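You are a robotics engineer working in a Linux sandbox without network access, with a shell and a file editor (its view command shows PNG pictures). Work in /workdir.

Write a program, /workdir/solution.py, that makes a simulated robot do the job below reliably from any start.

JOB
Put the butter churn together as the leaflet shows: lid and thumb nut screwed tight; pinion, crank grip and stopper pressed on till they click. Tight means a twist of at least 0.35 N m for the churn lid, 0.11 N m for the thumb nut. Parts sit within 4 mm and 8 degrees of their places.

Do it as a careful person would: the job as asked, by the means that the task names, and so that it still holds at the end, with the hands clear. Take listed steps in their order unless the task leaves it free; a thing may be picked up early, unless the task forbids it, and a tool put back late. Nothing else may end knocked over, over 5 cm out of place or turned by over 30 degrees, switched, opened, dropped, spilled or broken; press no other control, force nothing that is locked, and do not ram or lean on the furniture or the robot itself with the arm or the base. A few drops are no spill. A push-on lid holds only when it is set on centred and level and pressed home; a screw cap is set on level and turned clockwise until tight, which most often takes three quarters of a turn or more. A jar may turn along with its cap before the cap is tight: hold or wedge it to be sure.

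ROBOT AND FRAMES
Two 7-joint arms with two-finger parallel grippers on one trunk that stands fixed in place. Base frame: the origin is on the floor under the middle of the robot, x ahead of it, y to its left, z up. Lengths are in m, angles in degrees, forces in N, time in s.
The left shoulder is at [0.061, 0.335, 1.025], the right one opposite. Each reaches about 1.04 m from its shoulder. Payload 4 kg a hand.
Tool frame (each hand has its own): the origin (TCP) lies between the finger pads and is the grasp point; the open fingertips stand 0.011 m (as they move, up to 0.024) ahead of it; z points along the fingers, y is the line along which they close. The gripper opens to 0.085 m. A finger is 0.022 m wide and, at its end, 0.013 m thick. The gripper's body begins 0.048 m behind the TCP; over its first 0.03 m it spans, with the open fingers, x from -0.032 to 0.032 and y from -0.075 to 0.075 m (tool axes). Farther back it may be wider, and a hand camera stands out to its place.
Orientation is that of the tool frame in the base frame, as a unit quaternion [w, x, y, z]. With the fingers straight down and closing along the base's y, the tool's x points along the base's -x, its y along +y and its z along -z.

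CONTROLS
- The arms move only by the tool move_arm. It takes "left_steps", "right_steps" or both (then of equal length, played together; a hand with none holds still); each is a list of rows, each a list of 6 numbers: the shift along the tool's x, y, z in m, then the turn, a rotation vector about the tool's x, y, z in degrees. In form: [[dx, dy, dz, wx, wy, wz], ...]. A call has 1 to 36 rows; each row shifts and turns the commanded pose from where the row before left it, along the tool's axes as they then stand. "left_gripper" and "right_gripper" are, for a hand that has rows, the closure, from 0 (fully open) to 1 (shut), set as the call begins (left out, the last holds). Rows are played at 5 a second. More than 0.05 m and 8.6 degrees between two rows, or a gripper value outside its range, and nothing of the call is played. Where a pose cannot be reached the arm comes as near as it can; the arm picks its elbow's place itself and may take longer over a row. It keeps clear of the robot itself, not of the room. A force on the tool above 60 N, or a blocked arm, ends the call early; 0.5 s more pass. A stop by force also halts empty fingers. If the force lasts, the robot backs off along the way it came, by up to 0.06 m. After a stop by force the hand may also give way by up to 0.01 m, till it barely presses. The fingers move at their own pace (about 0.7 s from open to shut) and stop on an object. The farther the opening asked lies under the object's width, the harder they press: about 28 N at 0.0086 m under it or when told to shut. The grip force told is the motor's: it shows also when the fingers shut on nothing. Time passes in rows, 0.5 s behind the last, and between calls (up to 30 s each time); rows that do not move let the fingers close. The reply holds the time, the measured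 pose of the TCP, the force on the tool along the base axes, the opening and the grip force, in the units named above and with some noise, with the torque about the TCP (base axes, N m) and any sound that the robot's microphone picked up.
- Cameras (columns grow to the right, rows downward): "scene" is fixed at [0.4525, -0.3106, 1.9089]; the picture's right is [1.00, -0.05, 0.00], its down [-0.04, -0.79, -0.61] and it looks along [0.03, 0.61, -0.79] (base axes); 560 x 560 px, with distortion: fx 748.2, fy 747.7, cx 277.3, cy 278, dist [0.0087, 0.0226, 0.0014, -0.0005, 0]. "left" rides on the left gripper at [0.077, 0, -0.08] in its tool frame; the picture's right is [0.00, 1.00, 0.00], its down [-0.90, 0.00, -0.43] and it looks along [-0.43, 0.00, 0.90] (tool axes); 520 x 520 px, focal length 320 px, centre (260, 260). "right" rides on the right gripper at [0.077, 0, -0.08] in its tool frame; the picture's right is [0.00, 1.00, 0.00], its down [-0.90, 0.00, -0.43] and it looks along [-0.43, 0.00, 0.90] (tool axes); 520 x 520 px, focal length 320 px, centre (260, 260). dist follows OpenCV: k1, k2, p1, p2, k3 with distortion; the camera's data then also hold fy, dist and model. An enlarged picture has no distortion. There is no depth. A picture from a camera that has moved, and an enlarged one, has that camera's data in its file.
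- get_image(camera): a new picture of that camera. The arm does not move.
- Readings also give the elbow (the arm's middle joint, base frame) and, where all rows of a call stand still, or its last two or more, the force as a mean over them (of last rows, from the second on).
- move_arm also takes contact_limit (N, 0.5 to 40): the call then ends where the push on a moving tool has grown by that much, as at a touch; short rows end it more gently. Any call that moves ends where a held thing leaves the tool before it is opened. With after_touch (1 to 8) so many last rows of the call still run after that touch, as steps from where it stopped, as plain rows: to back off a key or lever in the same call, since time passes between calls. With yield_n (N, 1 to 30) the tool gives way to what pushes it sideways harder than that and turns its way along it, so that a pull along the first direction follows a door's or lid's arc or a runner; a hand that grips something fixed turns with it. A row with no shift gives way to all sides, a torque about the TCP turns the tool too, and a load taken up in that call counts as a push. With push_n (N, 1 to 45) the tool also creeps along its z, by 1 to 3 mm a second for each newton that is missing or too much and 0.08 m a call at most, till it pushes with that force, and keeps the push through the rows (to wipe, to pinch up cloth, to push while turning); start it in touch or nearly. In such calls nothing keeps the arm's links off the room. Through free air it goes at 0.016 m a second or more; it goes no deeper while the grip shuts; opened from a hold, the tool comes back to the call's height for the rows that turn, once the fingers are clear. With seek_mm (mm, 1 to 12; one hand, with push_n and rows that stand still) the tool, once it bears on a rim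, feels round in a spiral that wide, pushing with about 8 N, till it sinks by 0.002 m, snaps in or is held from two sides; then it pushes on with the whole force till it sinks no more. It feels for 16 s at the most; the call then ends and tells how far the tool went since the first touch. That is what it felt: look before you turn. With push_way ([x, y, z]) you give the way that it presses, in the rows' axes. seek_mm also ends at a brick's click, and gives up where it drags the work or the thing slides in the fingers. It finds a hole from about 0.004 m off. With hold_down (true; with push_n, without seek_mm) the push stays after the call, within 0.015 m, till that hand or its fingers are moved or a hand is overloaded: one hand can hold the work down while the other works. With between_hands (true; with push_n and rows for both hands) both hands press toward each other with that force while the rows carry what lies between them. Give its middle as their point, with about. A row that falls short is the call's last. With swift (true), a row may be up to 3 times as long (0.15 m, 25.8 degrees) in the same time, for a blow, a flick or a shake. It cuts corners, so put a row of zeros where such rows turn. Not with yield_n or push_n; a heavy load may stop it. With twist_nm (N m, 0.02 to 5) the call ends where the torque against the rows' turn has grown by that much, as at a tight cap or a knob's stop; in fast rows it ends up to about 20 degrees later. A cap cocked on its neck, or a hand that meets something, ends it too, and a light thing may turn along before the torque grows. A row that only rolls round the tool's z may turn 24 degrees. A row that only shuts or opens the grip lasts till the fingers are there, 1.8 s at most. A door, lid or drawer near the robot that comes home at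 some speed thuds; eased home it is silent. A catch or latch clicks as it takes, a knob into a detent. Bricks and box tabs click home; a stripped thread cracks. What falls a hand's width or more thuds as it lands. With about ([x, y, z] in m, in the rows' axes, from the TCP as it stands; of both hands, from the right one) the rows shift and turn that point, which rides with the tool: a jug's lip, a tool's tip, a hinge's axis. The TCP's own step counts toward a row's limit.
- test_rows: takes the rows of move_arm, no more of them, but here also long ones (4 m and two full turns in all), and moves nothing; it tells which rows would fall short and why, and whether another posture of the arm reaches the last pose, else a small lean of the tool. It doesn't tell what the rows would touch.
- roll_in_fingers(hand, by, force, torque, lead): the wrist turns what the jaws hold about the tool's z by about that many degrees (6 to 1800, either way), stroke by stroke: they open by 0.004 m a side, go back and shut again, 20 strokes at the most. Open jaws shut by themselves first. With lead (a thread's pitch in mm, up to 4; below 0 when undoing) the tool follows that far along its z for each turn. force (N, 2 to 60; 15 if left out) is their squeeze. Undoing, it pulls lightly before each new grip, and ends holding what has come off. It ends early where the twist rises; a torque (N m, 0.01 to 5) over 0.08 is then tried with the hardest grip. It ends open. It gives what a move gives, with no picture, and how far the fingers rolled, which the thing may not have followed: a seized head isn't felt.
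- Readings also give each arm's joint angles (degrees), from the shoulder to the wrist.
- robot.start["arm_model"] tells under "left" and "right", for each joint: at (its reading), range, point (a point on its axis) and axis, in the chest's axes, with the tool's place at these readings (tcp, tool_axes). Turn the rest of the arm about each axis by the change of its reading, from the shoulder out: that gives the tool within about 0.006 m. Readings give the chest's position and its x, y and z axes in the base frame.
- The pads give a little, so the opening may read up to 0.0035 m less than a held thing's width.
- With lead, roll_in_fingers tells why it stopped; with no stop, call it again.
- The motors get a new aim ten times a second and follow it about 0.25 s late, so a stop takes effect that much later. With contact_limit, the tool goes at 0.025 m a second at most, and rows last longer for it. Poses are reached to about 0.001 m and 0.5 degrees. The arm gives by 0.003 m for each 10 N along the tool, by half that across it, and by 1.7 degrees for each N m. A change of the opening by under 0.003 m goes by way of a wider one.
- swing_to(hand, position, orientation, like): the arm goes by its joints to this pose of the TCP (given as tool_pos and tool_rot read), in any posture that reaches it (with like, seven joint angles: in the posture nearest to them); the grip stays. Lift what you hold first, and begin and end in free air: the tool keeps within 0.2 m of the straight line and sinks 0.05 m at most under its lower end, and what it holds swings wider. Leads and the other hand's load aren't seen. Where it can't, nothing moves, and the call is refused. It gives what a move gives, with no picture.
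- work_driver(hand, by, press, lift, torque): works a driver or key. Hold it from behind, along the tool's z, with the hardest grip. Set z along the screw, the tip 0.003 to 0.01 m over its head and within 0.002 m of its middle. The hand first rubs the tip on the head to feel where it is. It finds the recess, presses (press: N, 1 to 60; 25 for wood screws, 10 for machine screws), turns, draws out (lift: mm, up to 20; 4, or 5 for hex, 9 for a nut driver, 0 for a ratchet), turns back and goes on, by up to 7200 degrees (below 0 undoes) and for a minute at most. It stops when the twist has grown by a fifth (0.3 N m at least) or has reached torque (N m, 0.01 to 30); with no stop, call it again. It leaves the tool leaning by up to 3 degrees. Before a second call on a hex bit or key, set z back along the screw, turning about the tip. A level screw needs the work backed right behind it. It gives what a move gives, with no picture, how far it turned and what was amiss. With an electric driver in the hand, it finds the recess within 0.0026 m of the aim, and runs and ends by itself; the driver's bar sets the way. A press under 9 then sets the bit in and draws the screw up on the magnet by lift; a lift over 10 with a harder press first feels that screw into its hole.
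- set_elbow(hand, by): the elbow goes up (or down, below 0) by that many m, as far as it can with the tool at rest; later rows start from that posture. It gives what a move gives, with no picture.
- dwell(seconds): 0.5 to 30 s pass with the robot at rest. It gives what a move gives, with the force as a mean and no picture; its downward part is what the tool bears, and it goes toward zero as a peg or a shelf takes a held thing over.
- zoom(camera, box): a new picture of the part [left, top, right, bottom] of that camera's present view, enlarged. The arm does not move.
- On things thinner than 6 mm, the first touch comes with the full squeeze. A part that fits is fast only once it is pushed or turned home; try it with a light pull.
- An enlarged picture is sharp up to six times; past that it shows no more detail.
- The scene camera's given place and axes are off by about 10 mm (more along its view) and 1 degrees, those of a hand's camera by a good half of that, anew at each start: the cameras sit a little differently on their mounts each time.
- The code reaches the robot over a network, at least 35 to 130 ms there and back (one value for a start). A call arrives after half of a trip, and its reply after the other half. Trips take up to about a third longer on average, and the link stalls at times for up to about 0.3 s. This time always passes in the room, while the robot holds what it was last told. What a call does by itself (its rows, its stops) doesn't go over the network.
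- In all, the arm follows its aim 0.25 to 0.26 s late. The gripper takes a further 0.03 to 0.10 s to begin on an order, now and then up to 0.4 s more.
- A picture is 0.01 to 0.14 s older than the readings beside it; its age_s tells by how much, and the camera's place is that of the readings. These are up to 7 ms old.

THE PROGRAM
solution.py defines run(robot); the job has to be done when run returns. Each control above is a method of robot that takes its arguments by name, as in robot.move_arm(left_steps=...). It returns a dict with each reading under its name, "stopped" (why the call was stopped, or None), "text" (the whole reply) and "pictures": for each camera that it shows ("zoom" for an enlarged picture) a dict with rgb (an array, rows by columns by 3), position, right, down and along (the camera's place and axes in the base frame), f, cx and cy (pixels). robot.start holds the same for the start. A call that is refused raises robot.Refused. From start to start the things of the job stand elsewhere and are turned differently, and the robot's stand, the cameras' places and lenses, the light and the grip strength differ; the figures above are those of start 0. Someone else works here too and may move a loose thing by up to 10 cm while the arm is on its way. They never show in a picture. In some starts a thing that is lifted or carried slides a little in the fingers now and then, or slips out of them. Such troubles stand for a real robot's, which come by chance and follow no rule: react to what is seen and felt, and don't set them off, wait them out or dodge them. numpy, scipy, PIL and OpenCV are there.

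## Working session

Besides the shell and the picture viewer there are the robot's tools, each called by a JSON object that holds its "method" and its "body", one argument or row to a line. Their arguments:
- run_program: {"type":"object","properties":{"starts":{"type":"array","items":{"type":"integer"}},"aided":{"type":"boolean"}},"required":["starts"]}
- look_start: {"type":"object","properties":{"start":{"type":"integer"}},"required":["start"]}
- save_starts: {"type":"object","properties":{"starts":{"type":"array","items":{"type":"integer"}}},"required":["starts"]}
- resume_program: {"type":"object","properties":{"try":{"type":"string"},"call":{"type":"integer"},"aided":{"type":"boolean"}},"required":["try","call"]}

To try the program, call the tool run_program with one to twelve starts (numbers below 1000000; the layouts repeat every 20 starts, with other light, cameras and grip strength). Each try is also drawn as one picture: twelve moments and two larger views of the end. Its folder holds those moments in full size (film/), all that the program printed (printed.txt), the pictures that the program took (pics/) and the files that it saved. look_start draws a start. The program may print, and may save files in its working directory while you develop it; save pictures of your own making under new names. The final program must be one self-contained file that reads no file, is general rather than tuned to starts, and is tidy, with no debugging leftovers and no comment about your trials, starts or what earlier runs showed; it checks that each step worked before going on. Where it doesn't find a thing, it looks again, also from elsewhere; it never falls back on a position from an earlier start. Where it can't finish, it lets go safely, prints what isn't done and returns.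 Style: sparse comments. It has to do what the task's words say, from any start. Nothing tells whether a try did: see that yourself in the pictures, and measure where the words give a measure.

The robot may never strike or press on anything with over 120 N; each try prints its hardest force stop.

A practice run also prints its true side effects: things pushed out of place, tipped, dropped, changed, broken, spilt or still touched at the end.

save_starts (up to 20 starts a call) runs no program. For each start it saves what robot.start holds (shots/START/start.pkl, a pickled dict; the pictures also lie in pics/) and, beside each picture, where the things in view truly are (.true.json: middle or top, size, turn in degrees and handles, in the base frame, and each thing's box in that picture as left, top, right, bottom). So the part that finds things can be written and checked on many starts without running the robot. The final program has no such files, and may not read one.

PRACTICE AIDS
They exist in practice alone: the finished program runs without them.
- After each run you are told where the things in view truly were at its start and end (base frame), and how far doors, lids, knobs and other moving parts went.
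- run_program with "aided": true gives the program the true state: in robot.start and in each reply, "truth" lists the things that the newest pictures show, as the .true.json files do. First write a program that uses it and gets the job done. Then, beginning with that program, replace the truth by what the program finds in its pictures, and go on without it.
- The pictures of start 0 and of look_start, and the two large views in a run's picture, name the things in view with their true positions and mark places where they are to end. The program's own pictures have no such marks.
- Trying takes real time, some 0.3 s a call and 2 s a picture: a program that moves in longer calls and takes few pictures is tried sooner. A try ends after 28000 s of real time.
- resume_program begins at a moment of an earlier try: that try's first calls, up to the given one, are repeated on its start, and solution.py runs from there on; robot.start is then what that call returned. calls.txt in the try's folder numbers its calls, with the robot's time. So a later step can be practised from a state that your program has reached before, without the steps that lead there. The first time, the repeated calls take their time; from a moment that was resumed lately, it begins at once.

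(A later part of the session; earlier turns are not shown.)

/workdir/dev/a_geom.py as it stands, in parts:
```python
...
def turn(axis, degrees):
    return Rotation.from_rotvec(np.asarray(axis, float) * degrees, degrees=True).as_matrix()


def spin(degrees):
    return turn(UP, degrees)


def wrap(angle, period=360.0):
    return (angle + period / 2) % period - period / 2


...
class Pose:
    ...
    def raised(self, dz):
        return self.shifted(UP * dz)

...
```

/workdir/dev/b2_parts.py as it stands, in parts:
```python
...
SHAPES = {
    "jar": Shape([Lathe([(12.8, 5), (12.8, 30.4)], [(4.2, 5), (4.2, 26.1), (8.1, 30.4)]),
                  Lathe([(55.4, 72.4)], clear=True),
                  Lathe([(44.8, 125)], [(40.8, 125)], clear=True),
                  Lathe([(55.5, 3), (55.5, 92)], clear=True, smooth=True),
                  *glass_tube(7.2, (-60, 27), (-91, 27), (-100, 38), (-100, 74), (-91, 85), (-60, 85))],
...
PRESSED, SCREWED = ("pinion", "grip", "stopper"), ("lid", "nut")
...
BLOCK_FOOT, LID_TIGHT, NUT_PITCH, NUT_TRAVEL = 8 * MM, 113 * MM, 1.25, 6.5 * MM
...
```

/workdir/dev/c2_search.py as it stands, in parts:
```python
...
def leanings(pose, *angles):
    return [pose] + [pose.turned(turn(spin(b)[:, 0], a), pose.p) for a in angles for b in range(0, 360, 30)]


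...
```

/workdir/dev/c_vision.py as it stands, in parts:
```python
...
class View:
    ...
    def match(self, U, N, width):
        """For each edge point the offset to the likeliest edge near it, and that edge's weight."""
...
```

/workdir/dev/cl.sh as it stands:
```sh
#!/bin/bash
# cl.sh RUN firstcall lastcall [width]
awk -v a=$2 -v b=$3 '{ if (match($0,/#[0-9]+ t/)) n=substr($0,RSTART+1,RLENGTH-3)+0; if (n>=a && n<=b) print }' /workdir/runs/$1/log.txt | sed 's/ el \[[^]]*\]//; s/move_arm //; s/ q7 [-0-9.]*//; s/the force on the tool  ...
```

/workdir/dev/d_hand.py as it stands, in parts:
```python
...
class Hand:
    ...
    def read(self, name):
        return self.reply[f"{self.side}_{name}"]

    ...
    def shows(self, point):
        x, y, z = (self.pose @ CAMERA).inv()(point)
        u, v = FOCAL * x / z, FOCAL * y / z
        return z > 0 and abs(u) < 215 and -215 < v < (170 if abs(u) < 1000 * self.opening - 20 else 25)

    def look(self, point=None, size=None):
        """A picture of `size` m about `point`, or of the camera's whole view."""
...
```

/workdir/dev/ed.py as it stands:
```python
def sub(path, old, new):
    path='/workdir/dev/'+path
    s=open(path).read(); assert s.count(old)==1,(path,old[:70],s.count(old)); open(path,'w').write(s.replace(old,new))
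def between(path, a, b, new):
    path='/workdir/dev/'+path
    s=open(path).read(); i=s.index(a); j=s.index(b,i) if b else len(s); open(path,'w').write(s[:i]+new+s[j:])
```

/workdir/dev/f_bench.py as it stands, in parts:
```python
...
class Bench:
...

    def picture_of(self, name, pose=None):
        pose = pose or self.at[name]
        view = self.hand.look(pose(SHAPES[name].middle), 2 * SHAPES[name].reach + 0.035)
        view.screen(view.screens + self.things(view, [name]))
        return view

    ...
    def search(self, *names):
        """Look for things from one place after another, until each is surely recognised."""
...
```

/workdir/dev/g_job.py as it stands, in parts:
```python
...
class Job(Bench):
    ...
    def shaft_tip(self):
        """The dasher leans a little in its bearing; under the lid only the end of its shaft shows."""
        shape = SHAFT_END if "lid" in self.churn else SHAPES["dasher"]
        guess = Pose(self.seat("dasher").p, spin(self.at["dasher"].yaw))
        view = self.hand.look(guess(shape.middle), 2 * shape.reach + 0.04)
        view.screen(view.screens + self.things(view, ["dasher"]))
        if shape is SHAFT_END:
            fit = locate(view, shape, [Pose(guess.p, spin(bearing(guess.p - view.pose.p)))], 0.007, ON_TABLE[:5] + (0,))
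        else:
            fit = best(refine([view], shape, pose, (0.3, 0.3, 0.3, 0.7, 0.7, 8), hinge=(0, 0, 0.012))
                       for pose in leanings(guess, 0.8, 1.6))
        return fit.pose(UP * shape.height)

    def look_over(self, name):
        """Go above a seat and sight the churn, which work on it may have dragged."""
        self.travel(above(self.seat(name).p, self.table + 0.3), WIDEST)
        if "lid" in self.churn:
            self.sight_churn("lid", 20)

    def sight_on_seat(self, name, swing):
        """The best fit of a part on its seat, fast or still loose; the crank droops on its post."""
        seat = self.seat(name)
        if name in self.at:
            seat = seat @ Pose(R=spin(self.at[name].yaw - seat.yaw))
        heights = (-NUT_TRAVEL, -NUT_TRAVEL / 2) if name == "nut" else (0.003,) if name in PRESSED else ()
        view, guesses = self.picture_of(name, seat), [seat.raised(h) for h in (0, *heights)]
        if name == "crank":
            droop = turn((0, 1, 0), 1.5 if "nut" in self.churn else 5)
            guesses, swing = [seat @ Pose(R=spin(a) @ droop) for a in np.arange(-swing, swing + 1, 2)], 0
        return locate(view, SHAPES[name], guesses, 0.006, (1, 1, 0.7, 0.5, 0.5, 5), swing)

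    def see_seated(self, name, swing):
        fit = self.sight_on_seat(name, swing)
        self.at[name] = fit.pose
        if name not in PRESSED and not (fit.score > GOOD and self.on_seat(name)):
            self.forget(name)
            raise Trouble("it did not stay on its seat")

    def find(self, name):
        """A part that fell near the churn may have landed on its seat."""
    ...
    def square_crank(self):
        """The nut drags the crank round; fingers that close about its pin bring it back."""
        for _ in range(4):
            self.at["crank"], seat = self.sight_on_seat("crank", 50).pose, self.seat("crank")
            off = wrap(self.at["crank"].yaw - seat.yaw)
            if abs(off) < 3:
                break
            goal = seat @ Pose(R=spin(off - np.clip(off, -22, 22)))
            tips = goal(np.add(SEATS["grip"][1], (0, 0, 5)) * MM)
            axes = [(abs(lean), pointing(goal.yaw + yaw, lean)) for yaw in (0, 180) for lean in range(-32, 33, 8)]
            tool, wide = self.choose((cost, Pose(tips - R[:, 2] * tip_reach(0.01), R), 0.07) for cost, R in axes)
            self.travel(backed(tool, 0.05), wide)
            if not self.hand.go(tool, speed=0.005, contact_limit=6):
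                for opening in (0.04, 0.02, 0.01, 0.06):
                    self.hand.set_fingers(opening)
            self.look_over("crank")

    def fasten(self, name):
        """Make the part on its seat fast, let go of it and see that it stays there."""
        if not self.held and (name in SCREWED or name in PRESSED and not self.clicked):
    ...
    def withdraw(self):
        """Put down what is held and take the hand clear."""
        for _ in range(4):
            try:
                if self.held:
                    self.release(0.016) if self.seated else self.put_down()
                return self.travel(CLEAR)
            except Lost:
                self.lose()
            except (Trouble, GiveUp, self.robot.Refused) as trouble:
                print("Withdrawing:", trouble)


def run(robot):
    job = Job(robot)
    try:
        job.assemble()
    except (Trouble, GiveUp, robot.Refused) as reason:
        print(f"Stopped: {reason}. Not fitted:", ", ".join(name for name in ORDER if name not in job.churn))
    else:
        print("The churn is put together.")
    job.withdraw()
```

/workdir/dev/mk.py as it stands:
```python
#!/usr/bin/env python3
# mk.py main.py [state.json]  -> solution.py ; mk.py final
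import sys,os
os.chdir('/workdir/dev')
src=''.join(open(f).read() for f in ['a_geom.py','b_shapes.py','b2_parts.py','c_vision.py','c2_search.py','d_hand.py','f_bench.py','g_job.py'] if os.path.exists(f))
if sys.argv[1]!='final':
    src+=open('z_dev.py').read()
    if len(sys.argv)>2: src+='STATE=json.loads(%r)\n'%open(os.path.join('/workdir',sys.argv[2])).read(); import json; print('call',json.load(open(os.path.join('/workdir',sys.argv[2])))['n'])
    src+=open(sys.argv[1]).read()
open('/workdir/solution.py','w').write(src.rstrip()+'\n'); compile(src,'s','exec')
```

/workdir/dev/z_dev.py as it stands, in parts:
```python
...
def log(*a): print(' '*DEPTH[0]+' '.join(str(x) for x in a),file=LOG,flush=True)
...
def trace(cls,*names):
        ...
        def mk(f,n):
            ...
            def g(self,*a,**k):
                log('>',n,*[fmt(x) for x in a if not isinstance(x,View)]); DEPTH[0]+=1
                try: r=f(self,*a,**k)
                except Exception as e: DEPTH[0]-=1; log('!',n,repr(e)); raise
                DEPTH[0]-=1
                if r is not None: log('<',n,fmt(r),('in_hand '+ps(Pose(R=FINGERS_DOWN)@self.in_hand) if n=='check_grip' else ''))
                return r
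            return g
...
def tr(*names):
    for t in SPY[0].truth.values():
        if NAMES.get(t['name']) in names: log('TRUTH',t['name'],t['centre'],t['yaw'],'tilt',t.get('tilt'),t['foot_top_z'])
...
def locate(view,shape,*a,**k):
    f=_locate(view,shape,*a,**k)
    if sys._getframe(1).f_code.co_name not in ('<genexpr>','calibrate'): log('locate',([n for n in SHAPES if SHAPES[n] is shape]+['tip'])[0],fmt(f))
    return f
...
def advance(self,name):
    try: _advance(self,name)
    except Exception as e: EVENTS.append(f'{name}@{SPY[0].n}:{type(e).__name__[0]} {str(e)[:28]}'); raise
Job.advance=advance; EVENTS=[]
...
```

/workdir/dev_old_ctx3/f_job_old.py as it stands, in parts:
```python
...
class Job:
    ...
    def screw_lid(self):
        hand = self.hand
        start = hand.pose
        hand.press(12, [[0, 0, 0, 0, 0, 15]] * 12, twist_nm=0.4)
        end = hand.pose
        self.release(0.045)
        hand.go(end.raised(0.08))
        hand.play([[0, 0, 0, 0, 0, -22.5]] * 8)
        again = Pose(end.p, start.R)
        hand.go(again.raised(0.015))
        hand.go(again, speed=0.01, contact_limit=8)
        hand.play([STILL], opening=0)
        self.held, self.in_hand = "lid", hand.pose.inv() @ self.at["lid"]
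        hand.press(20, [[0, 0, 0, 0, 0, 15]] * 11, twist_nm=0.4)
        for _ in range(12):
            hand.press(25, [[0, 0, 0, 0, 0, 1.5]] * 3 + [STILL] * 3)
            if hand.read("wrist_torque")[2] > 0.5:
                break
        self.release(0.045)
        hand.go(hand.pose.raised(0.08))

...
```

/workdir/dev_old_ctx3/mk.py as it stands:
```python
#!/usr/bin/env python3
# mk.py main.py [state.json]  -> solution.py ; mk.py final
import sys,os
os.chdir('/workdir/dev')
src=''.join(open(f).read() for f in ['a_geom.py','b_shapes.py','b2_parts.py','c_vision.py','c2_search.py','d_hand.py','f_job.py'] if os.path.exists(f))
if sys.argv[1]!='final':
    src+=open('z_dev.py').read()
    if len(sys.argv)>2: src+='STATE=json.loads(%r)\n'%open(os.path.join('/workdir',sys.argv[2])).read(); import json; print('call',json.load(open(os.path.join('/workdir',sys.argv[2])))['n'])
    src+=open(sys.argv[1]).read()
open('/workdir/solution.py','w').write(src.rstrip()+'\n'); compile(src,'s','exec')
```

```bash
cd /workdir && dev/cl.sh 036_start75 65 112 170 | grep -v "locate.*s=0.[0-2]" | grep -v "^ *#.*{[0-9]*} .* w [0-9.]*$" | head -70; dev/ov.py 036_start75 66,68,105
```

```text
 locate dasher Fit(547.6,494.8,747.1 yaw 24.6 tilt 0.2) s=0.39
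 TRUTH churn jar [0.52, 0.503, 0.802] -17.0 tilt 0 [0.74, 0.865]
 TRUTH churn dasher [0.548, 0.498, 0.828] 24.0 tilt 3 [0.745, 0.911]
! fasten Trouble('it did not stay on its seat')
> find dasher
 #67 t109.3 {7, gripper: 0.0} (563.5,493.8,1040.5 yaw -1.9 tilt 0.2) F [0.6, 0.1, -0.6] Tz 0.0 w 0.0851
 locate dasher Fit(547.8,494.5,747.2 yaw 23.8 tilt 1.1) s=0.58
 > search dasher
  #69 t111.2 {4, gripper: 0.0} (567.8,494.5,1050.0 yaw -1.9 tilt 0.3) F [-1.0, 0.7, -0.5] Tz 0.0 w 0.0851
  scan
  #74 t139.6 {29, gripper: 0.0} (620.5,400.5,1061.6 yaw -134.8 tilt 0.0) F [1.2, 0.2, 0.5] Tz 0.01 w 0.0851
  locate dasher Fit(484.3,659.7,748.8 yaw 34.5 tilt 3.2) s=0.48
  scan
  #80 t150.9 {23, gripper: 0.0} (600.1,360.0,1071.2 yaw -19.9 tilt 0.3) F [-0.4, 0.0, 0.1] Tz 0.01 w 0.0851
  scan
  #82 t155.8 {21, gripper: 0.0} (438.5,598.7,1079.8 yaw -135.1 tilt 0.1) F [0.0, -0.6, 0.0] Tz 0.01 w 0.0851
  locate dasher Fit(322.1,349.9,770.8 yaw -132.6 tilt 90.1) s=0.34
  locate dasher Fit(322.1,349.8,770.8 yaw -132.6 tilt 90.1) s=0.34
  locate dasher Fit(232.0,521.6,770.2 yaw -134.8 tilt 90.0) s=0.33
  locate dasher Fit(321.8,349.6,770.6 yaw 47.0 tilt 90.1) s=0.32
  locate dasher Fit(321.8,349.5,770.7 yaw 47.0 tilt 90.1) s=0.32
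  scan
  #93 t168.9 {25, gripper: 0.0} (399.7,579.9,1080.4 yaw 0.0 tilt 0.2) F [0.5, 0.3, 0.3] Tz 0.01 w 0.0851
  locate dasher Fit(714.0,623.2,769.0 yaw 10.1 tilt 89.2) s=0.31
  scan
  TRUTH churn dasher [0.548, 0.498, 0.828] 24.0 tilt 3 [0.745, 0.911]
 < search [dasher] 
> fasten dasher
 TRUTH churn jar [0.52, 0.503, 0.802] -17.0 tilt 0 [0.74, 0.865]
 TRUTH churn dasher [0.548, 0.498, 0.828] 24.0 tilt 3 [0.745, 0.911]
> pick lid
 #98 t199.3 {28, gripper: 0.388} (750.5,417.9,845.1 yaw -169.8 tilt 0.1) F [0.2, 0.2, 0.4] Tz 0.01 w 0.0521
 locate lid Fit(752.5,416.6,741.0 yaw 10.0 tilt 0.4) s=0.62
 locate lid Fit(752.3,416.6,740.7 yaw 10.1 tilt 0.0) s=0.61
 AT lid (752.3,416.6,740.7 yaw 10.1 tilt 0.0) mid [0.7523 0.4166 0.7832]
 TRUTH churn lid [0.753, 0.417, 0.782] 10.0 tilt 0 [0.74, 0.825]
 #100 t203.0 {3, cl: 6} (752.3,417.5,824.1 yaw -169.8 tilt 0.1) F [0.7, -0.2, 0.4] Tz 0.02 w 0.0521
 #101 t205.6 {10, cl: 6} (752.9,416.3,784.2 yaw -169.8 tilt 0.1) F [-0.4, -0.1, 0.5] Tz 0.04 w 0.0521
 #102 t206.7 {1, gripper: 1.0} (753.2,416.3,785.0 yaw -169.8 tilt 0.1) F [0.0, 0.6, 0.1] Tz 0.01 w 0.03
 grip lid s=0.58 skew 0.3 (-0.4,-0.6,-44.7 yaw -180.0 tilt 0.3) True
> set_on lid
 locate jar Fit(544.5,494.8,740.7 yaw -15.6 tilt 0.0) s=0.40
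 > shaft_tip
 < shaft_tip [0.5494 0.499  0.9091] 
 grip lid s=0.56 skew 0.4 (-1.0,-0.5,-44.4 yaw -180.0 tilt 0.4) True
 grip lid s=0.57 skew 0.5 (-1.4,-0.5,-44.2 yaw -179.9 tilt 0.5) True
 #111 t217.5 {6, cl: 6} (548.4,498.6,960.1 yaw 158.1 tilt 0.3) F [-0.7, 0.5, -1.5] Tz 0.03 w 0.03
 > slide_on (544.5,494.8,859.2 yaw -21.6 tilt 0.0) (549.4,499.0,895.2 yaw -21.6 tilt 0.0)
  #112 t221.1 {15, cl: 6} (544.6,495.1,903.4 yaw 158.1 tilt 0.3) F [2.5, 1.3, -0.3] Tz -0.02 w 0.03Traceback (most recent call last):
  File "/workdir/dev/ov.py", line 12, in <module>
    im=cv2.imread(F[n]); last={}
                  ~^^^
KeyError: 105
```

```bash
cd /workdir && dev/ov.py 036_start75 66,68,106,107; grep -h "TRUTH churn dasher" runs/0[23]*/log.txt | grep "0.828\]" | sed 's/.*tilt \([0-9]*\).*/\1/' | sort | uniq -c;  grep -h -B3 "TRUTH churn dasher.*0.828\]" runs/02[5-9]*/log.txt runs/03[3-6]*/log.txt | grep "locate dasher" | sed 's/.*s=//' | sort | tr '\n' ' '
```

```text
     56 0
      1 2
      6 3
0.11 0.13 0.39 0.43 0.45 0.53 0.54 0.58 0.58 0.58 0.59 0.59 0.59 0.60 0.60 0.61 0.61 0.61 0.61 0.61 0.62 0.62 0.62 0.62 0.62 0.63 0.63 0.63 0.63 0.63 0.63 0.63 0.63 0.63 0.63 0.64 0.64 0.64 0.65 0.65 0.65 0.65 0.66 0.66 0.67 0.67 0.68 0.68 0.69 
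```

View /workdir/v/a.png

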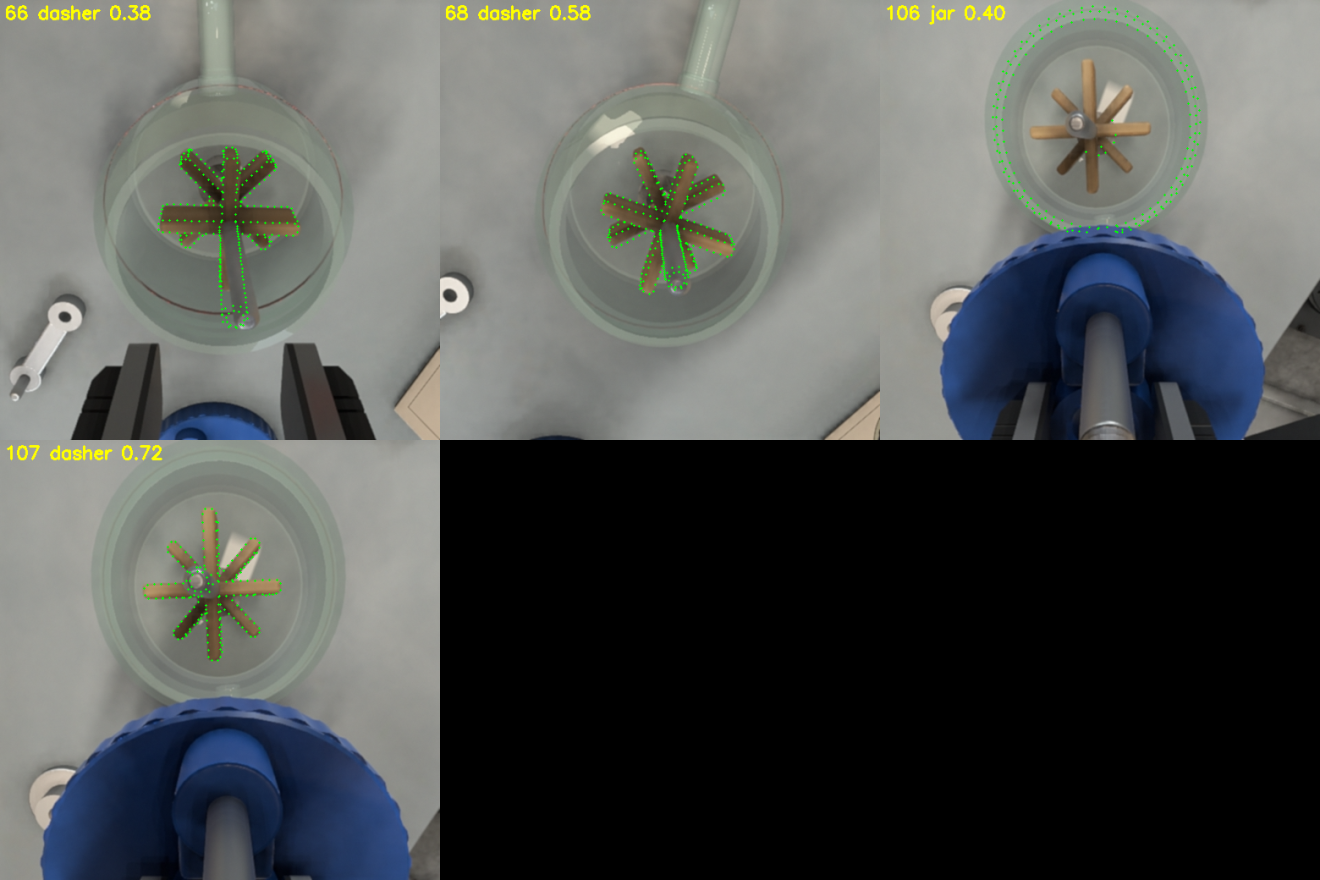

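```bash
cd /workdir && python3 - <<'E'
exec(open('/workdir/dev/ed.py').read())
sub('f_bench.py','''    def picture_of(self, name, pose=None):
        pose = pose or self.at[name]
        view = self.hand.look(pose(SHAPES[name].middle), 2 * SHAPES[name].reach + 0.035)''','''    def picture_of(self, name, pose=None, margin=0.035):
        pose = pose or self.at[name]
        view = self.hand.look(pose(SHAPES[name].middle), 2 * SHAPES[name].reach + margin)''')
between('g_job.py','    def sight_on_seat','    def see_seated','''    def sight_on_seat(self, name, swing):
        """The best fit of a part on its seat, fast or still loose; the dasher may lean, the crank droops."""
        seat = self.seat(name)
        if name in self.at:
            seat = seat @ Pose(R=spin(self.at[name].yaw - seat.yaw))
        view = self.picture_of(name, seat, 0.14 if name == "crank" and swing > 30 else 0.035)
        if name == "crank":
            droop = turn((0, 1, 0), 1.5 if "nut" in self.churn else 5)
            guesses, swing = [seat @ Pose(R=spin(a) @ droop) for a in np.arange(-swing, swing + 1, 2)], 0
        elif name == "dasher":
            guesses = leanings(seat, 2.8)
        else:
            heights = (-NUT_TRAVEL, -NUT_TRAVEL / 2) if name == "nut" else (0.003,) if name in PRESSED else ()
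            guesses = [seat.raised(height) for height in (0, *heights)]
        return locate(view, SHAPES[name], guesses, 0.006, (1, 1, 0.7, 0.5, 0.5, 5), swing)

''')
sub('g_job.py','leanings(guess, 0.8, 1.6))','leanings(guess, 1.2, 2.6))')
sub('g_job.py','''        for _ in range(4):
            self.at["crank"], seat = self.sight_on_seat("crank", 50).pose, self.seat("crank")
            off = wrap(self.at["crank"].yaw - seat.yaw)
            if abs(off) < 3:
                break
''','''        for _ in range(12):
            self.at["crank"], seat = self.sight_on_seat("crank", 180).pose, self.seat("crank")
            off = wrap(self.at["crank"].yaw - seat.yaw)
            if abs(off) < 3:
                return
''')
sub('g_job.py','''            self.look_over("crank")

''','''            self.look_over("crank")
        print("The crank does not point the way that the leaflet shows.")

''')
E
python3 dev/mk.py e0.py; grep -h -A1 "> square_crank" runs/02[5-9]*/log.txt runs/03[3-6]*/log.txt | grep -c locate; for f in runs/02[5-9]*/log.txt runs/03[3-6]*/log.txt; do python3 - $f <<'E'
import sys,re
L=open(sys.argv[1]).read(); i=L.find('> square_crank')
if i>0:
    lid=float(re.findall(r'locate lid Fit\(\S+ yaw (\S+)',L[:i])[-1]); c=float(re.findall(r'locate crank Fit\(\S+ yaw (\S+)',L[i:])[0]); print(round(c-lid),end=' ')
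E
done; cat dev/off.py | head -40
```

```text
33
-28 -15 -16 -17 -22 -21 -25 -17 -13 -31 -12 -24 -13 -20 -16 -17 -12 -17 -14 -17 -14 -12 -19 -9 -12 -3 -14 -13 -15 -18 -13 -14 -7 -18 -17 -15 -20 -47 -5 import pickle,sys,time,os,glob,json
for f in ['a_geom','b_shapes','b2_parts','c_vision','c2_search','d_hand','f_bench','g_job']:
    if os.path.exists(f'/workdir/dev/{f}.py'): exec(compile(open(f'/workdir/dev/{f}.py').read(),f,'exec'))
np.set_printoptions(precision=4, suppress=True, linewidth=160)
NAMES={'stopper':'stopper','drive gear':'gear','pinion gear':'pinion','shaft bush':'bush','churn jar':'jar','churn crank':'crank','thumb nut':'nut','crank grip':'grip','churn lid':'lid','churn dasher':'dasher','dasher block':'block'}
def ps(p): return f'({p.p[0]*1e3:.1f},{p.p[1]*1e3:.1f},{p.p[2]*1e3:.1f} yaw {p.yaw:.1f} tilt {p.tilt:.1f})'
def draw(view,items,k=1,text=''):
    im=cv2.resize((np.exp(view.tone)-25).clip(0,255)[:,:,::-1].astype('uint8'),None,fx=k,fy=k).copy()
    for shape,pose in items:
        P,U,N=view.outline(shape,pose,edge_gap(shape))
        for u in U: cv2.circle(im,tuple(((u+.5)*k-.5).round().astype(int)),1,(0,255,0),-1)
    cv2.putText(im,text,(5,22),0,0.7,(0,0,255),2)
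    return im
def sheet(ims,path='/workdir/v/a.png',cols=4,size=None):
    ims=[cv2.resize(i,(size,size),interpolation=cv2.INTER_AREA) if size else i for i in ims]
    while len(ims)%cols: ims.append(ims[0]*0)
    cv2.imwrite(path,np.vstack([np.hstack(ims[i:i+cols]) for i in range(0,len(ims),cols)]))
def truepose(t):
    n=NAMES[t['name']]; R=spin(t['yaw']); p=np.array([*t['centre'][:2],t['foot_top_z'][0]])
    if n=='crank': p-=R[:,0]*.030
    if n=='jar': p+=R[:,0]*.0265
    return Pose(p,R)
class Run:
    def __init__(s,tag):
        s.dir=glob.glob('/workdir/runs/'+tag+'*')[0]; s.S=pickle.load(open(s.dir+'/snap.pkl','rb'))
        files=sorted(glob.glob(s.dir+'/pics/*_zoom.png'),key=lambda f:int(f.split('/')[-1].split('_')[0]))
        ns=[int(l.split()[0]) for l in open(s.dir+'/calls.txt') if l.split()[-1]=='zoom']
        s.F=dict(zip(ns[::-1],files[::-1]))
        c=glob.glob(s.dir+'/state_cal.json'); s.mount=Pose(*json.load(open(c[0]))['mount']) if c else Pose()
    def fits(s,name):
        last={}
        for x in s.S:
            if x['name']==name and (x['n'] not in last or x['score']>last[x['n']]['score']-0.05): last[x['n']]=x
        return last
    def view(s,n,opening=None):
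        d=json.load(open(s.F[n][:-3]+'json')); d['rgb']=cv2.imread(s.F[n])[:,:,::-1]
        v=View(d,s.mount); v.tool=v.told@CAMERA.inv(); v.n=n
        o=[x['opening'] for x in s.S if x['n']==n]
        v.screen([(finger_shape(opening or (o[0] if o else 0.085)),v.tool)])
        return v
```

```bash
cd /workdir && cat > dev/e15.py <<'E'
_sq=Job.square_crank
def sq(self):
    ang=[-110,120,-170][int(self.at['jar'].p[0]*1e4)%3]; log('STRESS turn crank',ang)
    self.seat=lambda n: Job.seat(self,n) @ Pose(R=spin(ang*(n=='crank')))
    try: _sq(self)
    finally: del self.seat
    tr('crank'); _sq(self)
Job.square_crank=sq
E
python3 dev/mk.py e15.py; rm -rf runs/03*/pics
```

```text
(no output)
```

{"method": "run_program", "body": {
  "starts": [78,79,80,81,82,83],
  "aided": true
}}

```text
start 78: the program ran to its end; ended at 962 s after 470 calls; force stops 0; side effects: none; picture: runs/037_start78/film.png
truly, at the start (base frame, m): churn jar middle [0.548, 0.502, 0.802], turned -38.0 degrees; churn dasher middle [0.384, 0.6, 0.829], turned 65.0 degrees; shaft bush middle [0.407, 0.444, 0.75], turned 12.0 degrees; drive gear middle [0.226, 0.617, 0.752], turned 68.0 degrees; churn crank middle [0.483, 0.377, 0.756], turned -32.0 degrees; churn lid middle [0.699, 0.403, 0.782], turned -30.0 degrees; pinion gear middle [0.302, 0.521, 0.75], turned 12.0 degrees; thumb nut middle [0.664, 0.303, 0.751], turned 52.0 degrees; crank grip middle [0.574, 0.263, 0.762], turned 67.0 degrees; stopper middle [0.41, 0.691, 0.754], turned 70.0 degrees; dasher block middle [0.384, 0.6, 0.754], turned 65.0 degrees
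truly, at the end (base frame, m): churn jar middle [0.554, 0.508, 0.802], turned -45.0 degrees; churn dasher middle [0.573, 0.489, 0.828], turned 36.0 degrees; shaft bush middle [0.573, 0.489, 0.883], turned 6.0 degrees; drive gear middle [0.596, 0.462, 0.906], turned 15.0 degrees; churn crank middle [0.617, 0.439, 0.934], turned -49.0 degrees; churn lid middle [0.573, 0.489, 0.896], turned -48.0 degrees; pinion gear middle [0.573, 0.489, 0.904], turned -18.0 degrees; thumb nut middle [0.597, 0.462, 0.942], turned -62.0 degrees; crank grip middle [0.637, 0.416, 0.951], turned 48.0 degrees; stopper middle [0.55, 0.514, 0.885], turned 12.0 degrees; dasher block middle [0.384, 0.6, 0.754], turned 65.0 degrees
The churn is put together.
grip@413:T it is not where it was

start 79: the program ran to its end; ended at 887 s after 425 calls; force stops 0; side effects: none; picture: runs/037_start79/film.png
truly, at the start (base frame, m): churn jar middle [0.53, 0.545, 0.802], turned -56.0 degrees; churn dasher middle [0.457, 0.681, 0.829], turned 34.0 degrees; shaft bush middle [0.399, 0.464, 0.75], turned 71.0 degrees; drive gear middle [0.253, 0.634, 0.752], turned 75.0 degrees; churn crank middle [0.512, 0.306, 0.756], turned -54.0 degrees; churn lid middle [0.693, 0.347, 0.782], turned -12.0 degrees; pinion gear middle [0.382, 0.541, 0.75], turned 78.0 degrees; thumb nut middle [0.594, 0.26, 0.751], turned 48.0 degrees; crank grip middle [0.66, 0.181, 0.762], turned 16.0 degrees; stopper middle [0.317, 0.674, 0.754], turned 66.0 degrees; dasher block middle [0.457, 0.681, 0.754], turned 34.0 degrees
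truly, at the end (base frame, m): churn jar middle [0.539, 0.549, 0.802], turned -65.0 degrees; churn dasher middle [0.55, 0.525, 0.828], turned 6.0 degrees; shaft bush middle [0.55, 0.525, 0.883], turned 35.0 degrees; drive gear middle [0.565, 0.493, 0.906], turned 13.0 degrees; churn crank middle [0.578, 0.464, 0.934], turned -66.0 degrees; churn lid middle [0.55, 0.525, 0.896], turned -65.0 degrees; pinion gear middle [0.55, 0.525, 0.904], turned 37.0 degrees; thumb nut middle [0.565, 0.492, 0.942], turned -53.0 degrees; crank grip middle [0.59, 0.436, 0.951], turned 39.0 degrees; stopper middle [0.536, 0.556, 0.885], turned -8.0 degrees
The churn is put together.

start 80: the program ran to its end; ended at 820 s after 367 calls; force stops 0; side effects: none; picture: runs/037_start80/film.png
truly, at the start (base frame, m): churn jar middle [0.559, 0.545, 0.802], turned -41.0 degrees; churn dasher middle [0.431, 0.673, 0.829], turned 10.0 degrees; shaft bush middle [0.323, 0.51, 0.75], turned 50.0 degrees; drive gear middle [0.275, 0.688, 0.752], turned 51.0 degrees; churn crank middle [0.519, 0.332, 0.756], turned -53.0 degrees; churn lid middle [0.679, 0.374, 0.782], turned -22.0 degrees; pinion gear middle [0.406, 0.561, 0.75], turned 73.0 degrees; thumb nut middle [0.602, 0.255, 0.751], turned 55.0 degrees; crank grip middle [0.802, 0.265, 0.762], turned 57.0 degrees; stopper middle [0.377, 0.773, 0.754], turned 35.0 degrees; dasher block middle [0.431, 0.673, 0.754], turned 10.0 degrees; churn leaflet middle [0.736, 0.722, 0.873], turned -66.0 degrees
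truly, at the end (base frame, m): churn jar middle [0.567, 0.546, 0.802], turned -42.0 degrees; churn dasher middle [0.587, 0.528, 0.828], turned -12.0 degrees; shaft bush middle [0.587, 0.528, 0.883], turned 28.0 degrees; drive gear middle [0.615, 0.506, 0.906], turned 5.0 degrees; churn crank middle [0.638, 0.486, 0.934], turned -39.0 degrees; churn lid middle [0.587, 0.528, 0.896], turned -39.0 degrees; pinion gear middle [0.587, 0.528, 0.904], turned 52.0 degrees; thumb nut middle [0.615, 0.506, 0.942], turned -46.0 degrees; crank grip middle [0.662, 0.467, 0.951], turned 68.0 degrees; stopper middle [0.561, 0.55, 0.885], turned -15.0 degrees; dasher block middle [0.431, 0.673, 0.754], turned 10.0 degrees
The churn is put together.

start 81: the program ran to its end; ended at 903 s after 441 calls; force stops 0; side effects: none; picture: runs/037_start81/film.png
truly, at the start (base frame, m): churn jar middle [0.516, 0.508, 0.802], turned -27.0 degrees; churn dasher middle [0.478, 0.706, 0.829], turned 63.0 degrees; shaft bush middle [0.437, 0.431, 0.75], turned 46.0 degrees; drive gear middle [0.308, 0.642, 0.752], turned 51.0 degrees; churn crank middle [0.533, 0.284, 0.756], turned -44.0 degrees; churn lid middle [0.701, 0.391, 0.782], turned -45.0 degrees; pinion gear middle [0.339, 0.543, 0.75], turned 77.0 degrees; thumb nut middle [0.651, 0.267, 0.751], turned 40.0 degrees; crank grip middle [0.79, 0.261, 0.762], turned 10.0 degrees; stopper middle [0.451, 0.785, 0.754], turned 11.0 degrees; dasher block middle [0.478, 0.706, 0.754], turned 63.0 degrees; churn leaflet middle [0.769, 0.737, 0.873], turned -41.0 degrees
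truly, at the end (base frame, m): churn jar middle [0.52, 0.507, 0.802], turned -24.0 degrees; churn dasher middle [0.545, 0.496, 0.828], turned 46.0 degrees; shaft bush middle [0.544, 0.496, 0.883], turned 37.0 degrees; drive gear middle [0.578, 0.483, 0.906], turned 21.0 degrees; churn crank middle [0.606, 0.471, 0.934], turned -22.0 degrees; churn lid middle [0.545, 0.496, 0.896], turned -23.0 degrees; pinion gear middle [0.545, 0.496, 0.904], turned 59.0 degrees; thumb nut middle [0.578, 0.482, 0.942], turned -58.0 degrees; crank grip middle [0.635, 0.46, 0.951], turned 27.0 degrees; stopper middle [0.513, 0.509, 0.885], turned -21.0 degrees
The churn is put together.

start 82: the program ran to its end; ended at 969 s after 457 calls; force stops 0; side effects: none; picture: runs/037_start82/film.png
truly, at the start (base frame, m): churn jar middle [0.533, 0.497, 0.802], turned -62.0 degrees; churn dasher middle [0.475, 0.668, 0.829], turned 35.0 degrees; shaft bush middle [0.375, 0.423, 0.75], turned 69.0 degrees; drive gear middle [0.305, 0.639, 0.752], turned 49.0 degrees; churn crank middle [0.527, 0.314, 0.756], turned -18.0 degrees; churn lid middle [0.735, 0.368, 0.782], turned -18.0 degrees; pinion gear middle [0.352, 0.524, 0.75], turned 44.0 degrees; thumb nut middle [0.601, 0.357, 0.751], turned 57.0 degrees; crank grip middle [0.585, 0.256, 0.762], turned 69.0 degrees; stopper middle [0.275, 0.698, 0.754], turned 52.0 degrees; dasher block middle [0.475, 0.668, 0.754], turned 35.0 degrees; churn leaflet middle [0.826, 0.624, 0.873], turned -35.0 degrees
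truly, at the end (base frame, m): churn jar middle [0.533, 0.495, 0.802], turned -65.0 degrees; churn dasher middle [0.544, 0.471, 0.828], turned 6.0 degrees; shaft bush middle [0.544, 0.471, 0.883], turned 37.0 degrees; drive gear middle [0.561, 0.439, 0.906], turned 2.0 degrees; churn crank middle [0.575, 0.412, 0.934], turned -64.0 degrees; churn lid middle [0.544, 0.471, 0.896], turned -62.0 degrees; pinion gear middle [0.544, 0.471, 0.904], turned 4.0 degrees; thumb nut middle [0.561, 0.439, 0.942], turned 174.0 degrees; crank grip middle [0.588, 0.385, 0.951], turned 87.0 degrees; stopper middle [0.528, 0.501, 0.885], turned -30.0 degrees
The churn is put together.

start 83: the program ran to its end; ended at 896 s after 438 calls; force stops 0; side effects: none; picture: runs/037_start83/film.png
truly, at the start (base frame, m): churn jar middle [0.5, 0.498, 0.802], turned -43.0 degrees; churn dasher middle [0.504, 0.675, 0.829], turned 28.0 degrees; shaft bush middle [0.323, 0.487, 0.75], turned 31.0 degrees; drive gear middle [0.276, 0.625, 0.752], turned 40.0 degrees; churn crank middle [0.583, 0.3, 0.756], turned -61.0 degrees; churn lid middle [0.716, 0.381, 0.782], turned -35.0 degrees; pinion gear middle [0.402, 0.657, 0.75], turned 23.0 degrees; thumb nut middle [0.517, 0.287, 0.751], turned 30.0 degrees; crank grip middle [0.617, 0.214, 0.762], turned 52.0 degrees; stopper middle [0.472, 0.752, 0.754], turned 75.0 degrees; dasher block middle [0.504, 0.675, 0.754], turned 28.0 degrees
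truly, at the end (base frame, m): churn jar middle [0.522, 0.513, 0.802], turned -61.0 degrees; churn dasher middle [0.535, 0.489, 0.828], turned -11.0 degrees; shaft bush middle [0.535, 0.489, 0.883], turned -6.0 degrees; drive gear middle [0.554, 0.459, 0.906], turned -13.0 degrees; churn crank middle [0.571, 0.433, 0.934], turned -56.0 degrees; churn lid middle [0.535, 0.489, 0.896], turned -58.0 degrees; pinion gear middle [0.535, 0.489, 0.904], turned -19.0 degrees; thumb nut middle [0.554, 0.459, 0.942], turned -75.0 degrees; crank grip middle [0.588, 0.408, 0.951], turned 74.0 degrees; stopper middle [0.517, 0.518, 0.885], turned 7.0 degrees
The churn is put together.
```

```bash
cd /workdir && python3 - <<'E'
import re,glob
n=0;tot=0
for f in sorted(glob.glob('runs/02[0-7]*/log.txt')+glob.glob('runs/03[3-7]*/log.txt')):
    L=open(f).read().split('\n'); tot+=1; ctx='';last=-99
    for i,l in enumerate(L):
        m=re.match(r' *> (pick|set_on|put_down|fasten) ?(\w*)',l)
        if m: ctx=m[1]+' '+m[2]; start=i
        if ('left the tool' in l and '#' in l or "fingers are empty" in l and l.lstrip().startswith('!')) and i-last>6:
            last=i
            k=sum(1 for x in L[start:i+1] if re.match(r' *#\d+ t',x))
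            j=i
            while not re.match(r' *#\d+ t',L[j]): j-=1
            pos=re.search(r'\(([-\d.,]+) yaw',L[j])[1]; row=re.search(r'stopped in row (\d+)',L[j]); st=re.search(r'steps: (\d+)',L[j])
            t=[x.strip() for x in L[i:i+200] if 'TRUTH' in x and 'jar' not in x][:1]
            print(f.split('/')[1],ctx,'move',k,pos,row and row[1],'/',st and st[1],t[0][6:70] if t else '')
print(tot)
E
```

```text
020_start0 pick lid move 5 680.6,374.4,815.8 5 / 5 churn lid [0.678, 0.375, 0.782] -22.0 tilt 0 [0.74, 0.825] [0.10
020_start6 pick lid move 6 653.3,428.6,925.0 9 / 15 churn lid [0.63, 0.437, 0.782] -65.0 tilt 0 [0.74, 0.825] [0.102
020_start6 pick lid move 5 632.3,439.0,812.7 None / 5 churn lid [0.631, 0.458, 0.782] -60.0 tilt 0 [0.74, 0.825] [0.10
021_start13 pick dasher move 6 405.6,648.2,1009.6 7 / 10 
024_start13 set_on dasher move 1 486.2,599.6,999.7 7 / 15 churn dasher [0.432, 0.658, 0.829] 15.0 tilt 4 [0.746, 0.912]
025_start10 set_on gear move 1 423.6,624.3,834.5 9 / 25 drive gear [0.323, 0.686, 0.752] 53.0 tilt 0 [0.74, 0.765]
025_start17 set_on lid move 1 658.4,415.4,929.4 8 / 19 churn lid [0.636, 0.394, 0.782] -11.0 tilt 0 [0.74, 0.825]
026_start8 pick dasher move 5 445.6,678.9,933.7 None / 5 churn dasher [0.444, 0.679, 0.829] 46.0 tilt 0 [0.748, 0.91]
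033_start50 set_on gear move 1 490.0,584.3,893.3 14 / 24 drive gear [0.446, 0.606, 0.752] 27.0 tilt 0 [0.74, 0.765]
034_start62 set_on grip move 1 585.4,329.4,967.4 9 / 16 crank grip [0.582, 0.285, 0.762] 76.0 tilt 0 [0.74, 0.784]
035_start64 set_on crank move 1 547.8,387.0,836.6 8 / 20 churn crank [0.468, 0.349, 0.756] 46.0 tilt 0 [0.74, 0.772]
035_start64 pick crank move 5 463.3,346.4,795.2 None / 5 churn crank [0.447, 0.347, 0.756] 80.0 tilt 0 [0.74, 0.772]
035_start65 set_on pinion move 1 473.9,505.0,847.5 8 / 19 pinion gear [0.442, 0.586, 0.749] 51.0 tilt 90 [0.739, 0.76]
035_start65 pick gear move 5 306.6,648.8,805.0 5 / 5 drive gear [0.305, 0.645, 0.752] 40.0 tilt 0 [0.74, 0.765]
036_start71 pick crank move 5 461.1,378.2,796.3 None / 5 churn crank [0.466, 0.374, 0.756] -41.0 tilt 0 [0.74, 0.772]
036_start73 set_on gear move 1 467.5,540.2,929.9 9 / 18 drive gear [0.428, 0.555, 0.752] 20.0 tilt 0 [0.74, 0.765]
036_start73 pick crank move 7 441.3,369.7,798.3 1 / 2 churn crank [0.443, 0.369, 0.756] -49.0 tilt 0 [0.74, 0.772]
75
```

```bash
cd /workdir && python3 - <<'E'
exec(open('/workdir/dev/ed.py').read())
sub('g_job.py','''    except (Trouble, GiveUp, robot.Refused) as reason:
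        print(f"Stopped''','''    except Exception as reason:
        print(f"Stopped''')
sub('g_job.py','''            except (Trouble, GiveUp, self.robot.Refused) as trouble:
                print("Withdrawing:"''','''            except Exception as trouble:
                print("Withdrawing:"''')
sub('z_dev.py',"""    except Exception as e: EVENTS.append(f'{name}@{SPY[0].n}:{type(e).__name__[0]} {str(e)[:28]}'); raise""","""    except Exception as e:
        EVENTS.append(f'{name}@{SPY[0].n}:{type(e).__name__[0]} {str(e)[:28]}')
        if not isinstance(e,(Trouble,GiveUp)): log(traceback.format_exc())
        raise""")
E
python3 dev/mk.py e0.py; rm -rf runs/03*/pics
```

```text
(no output)
```

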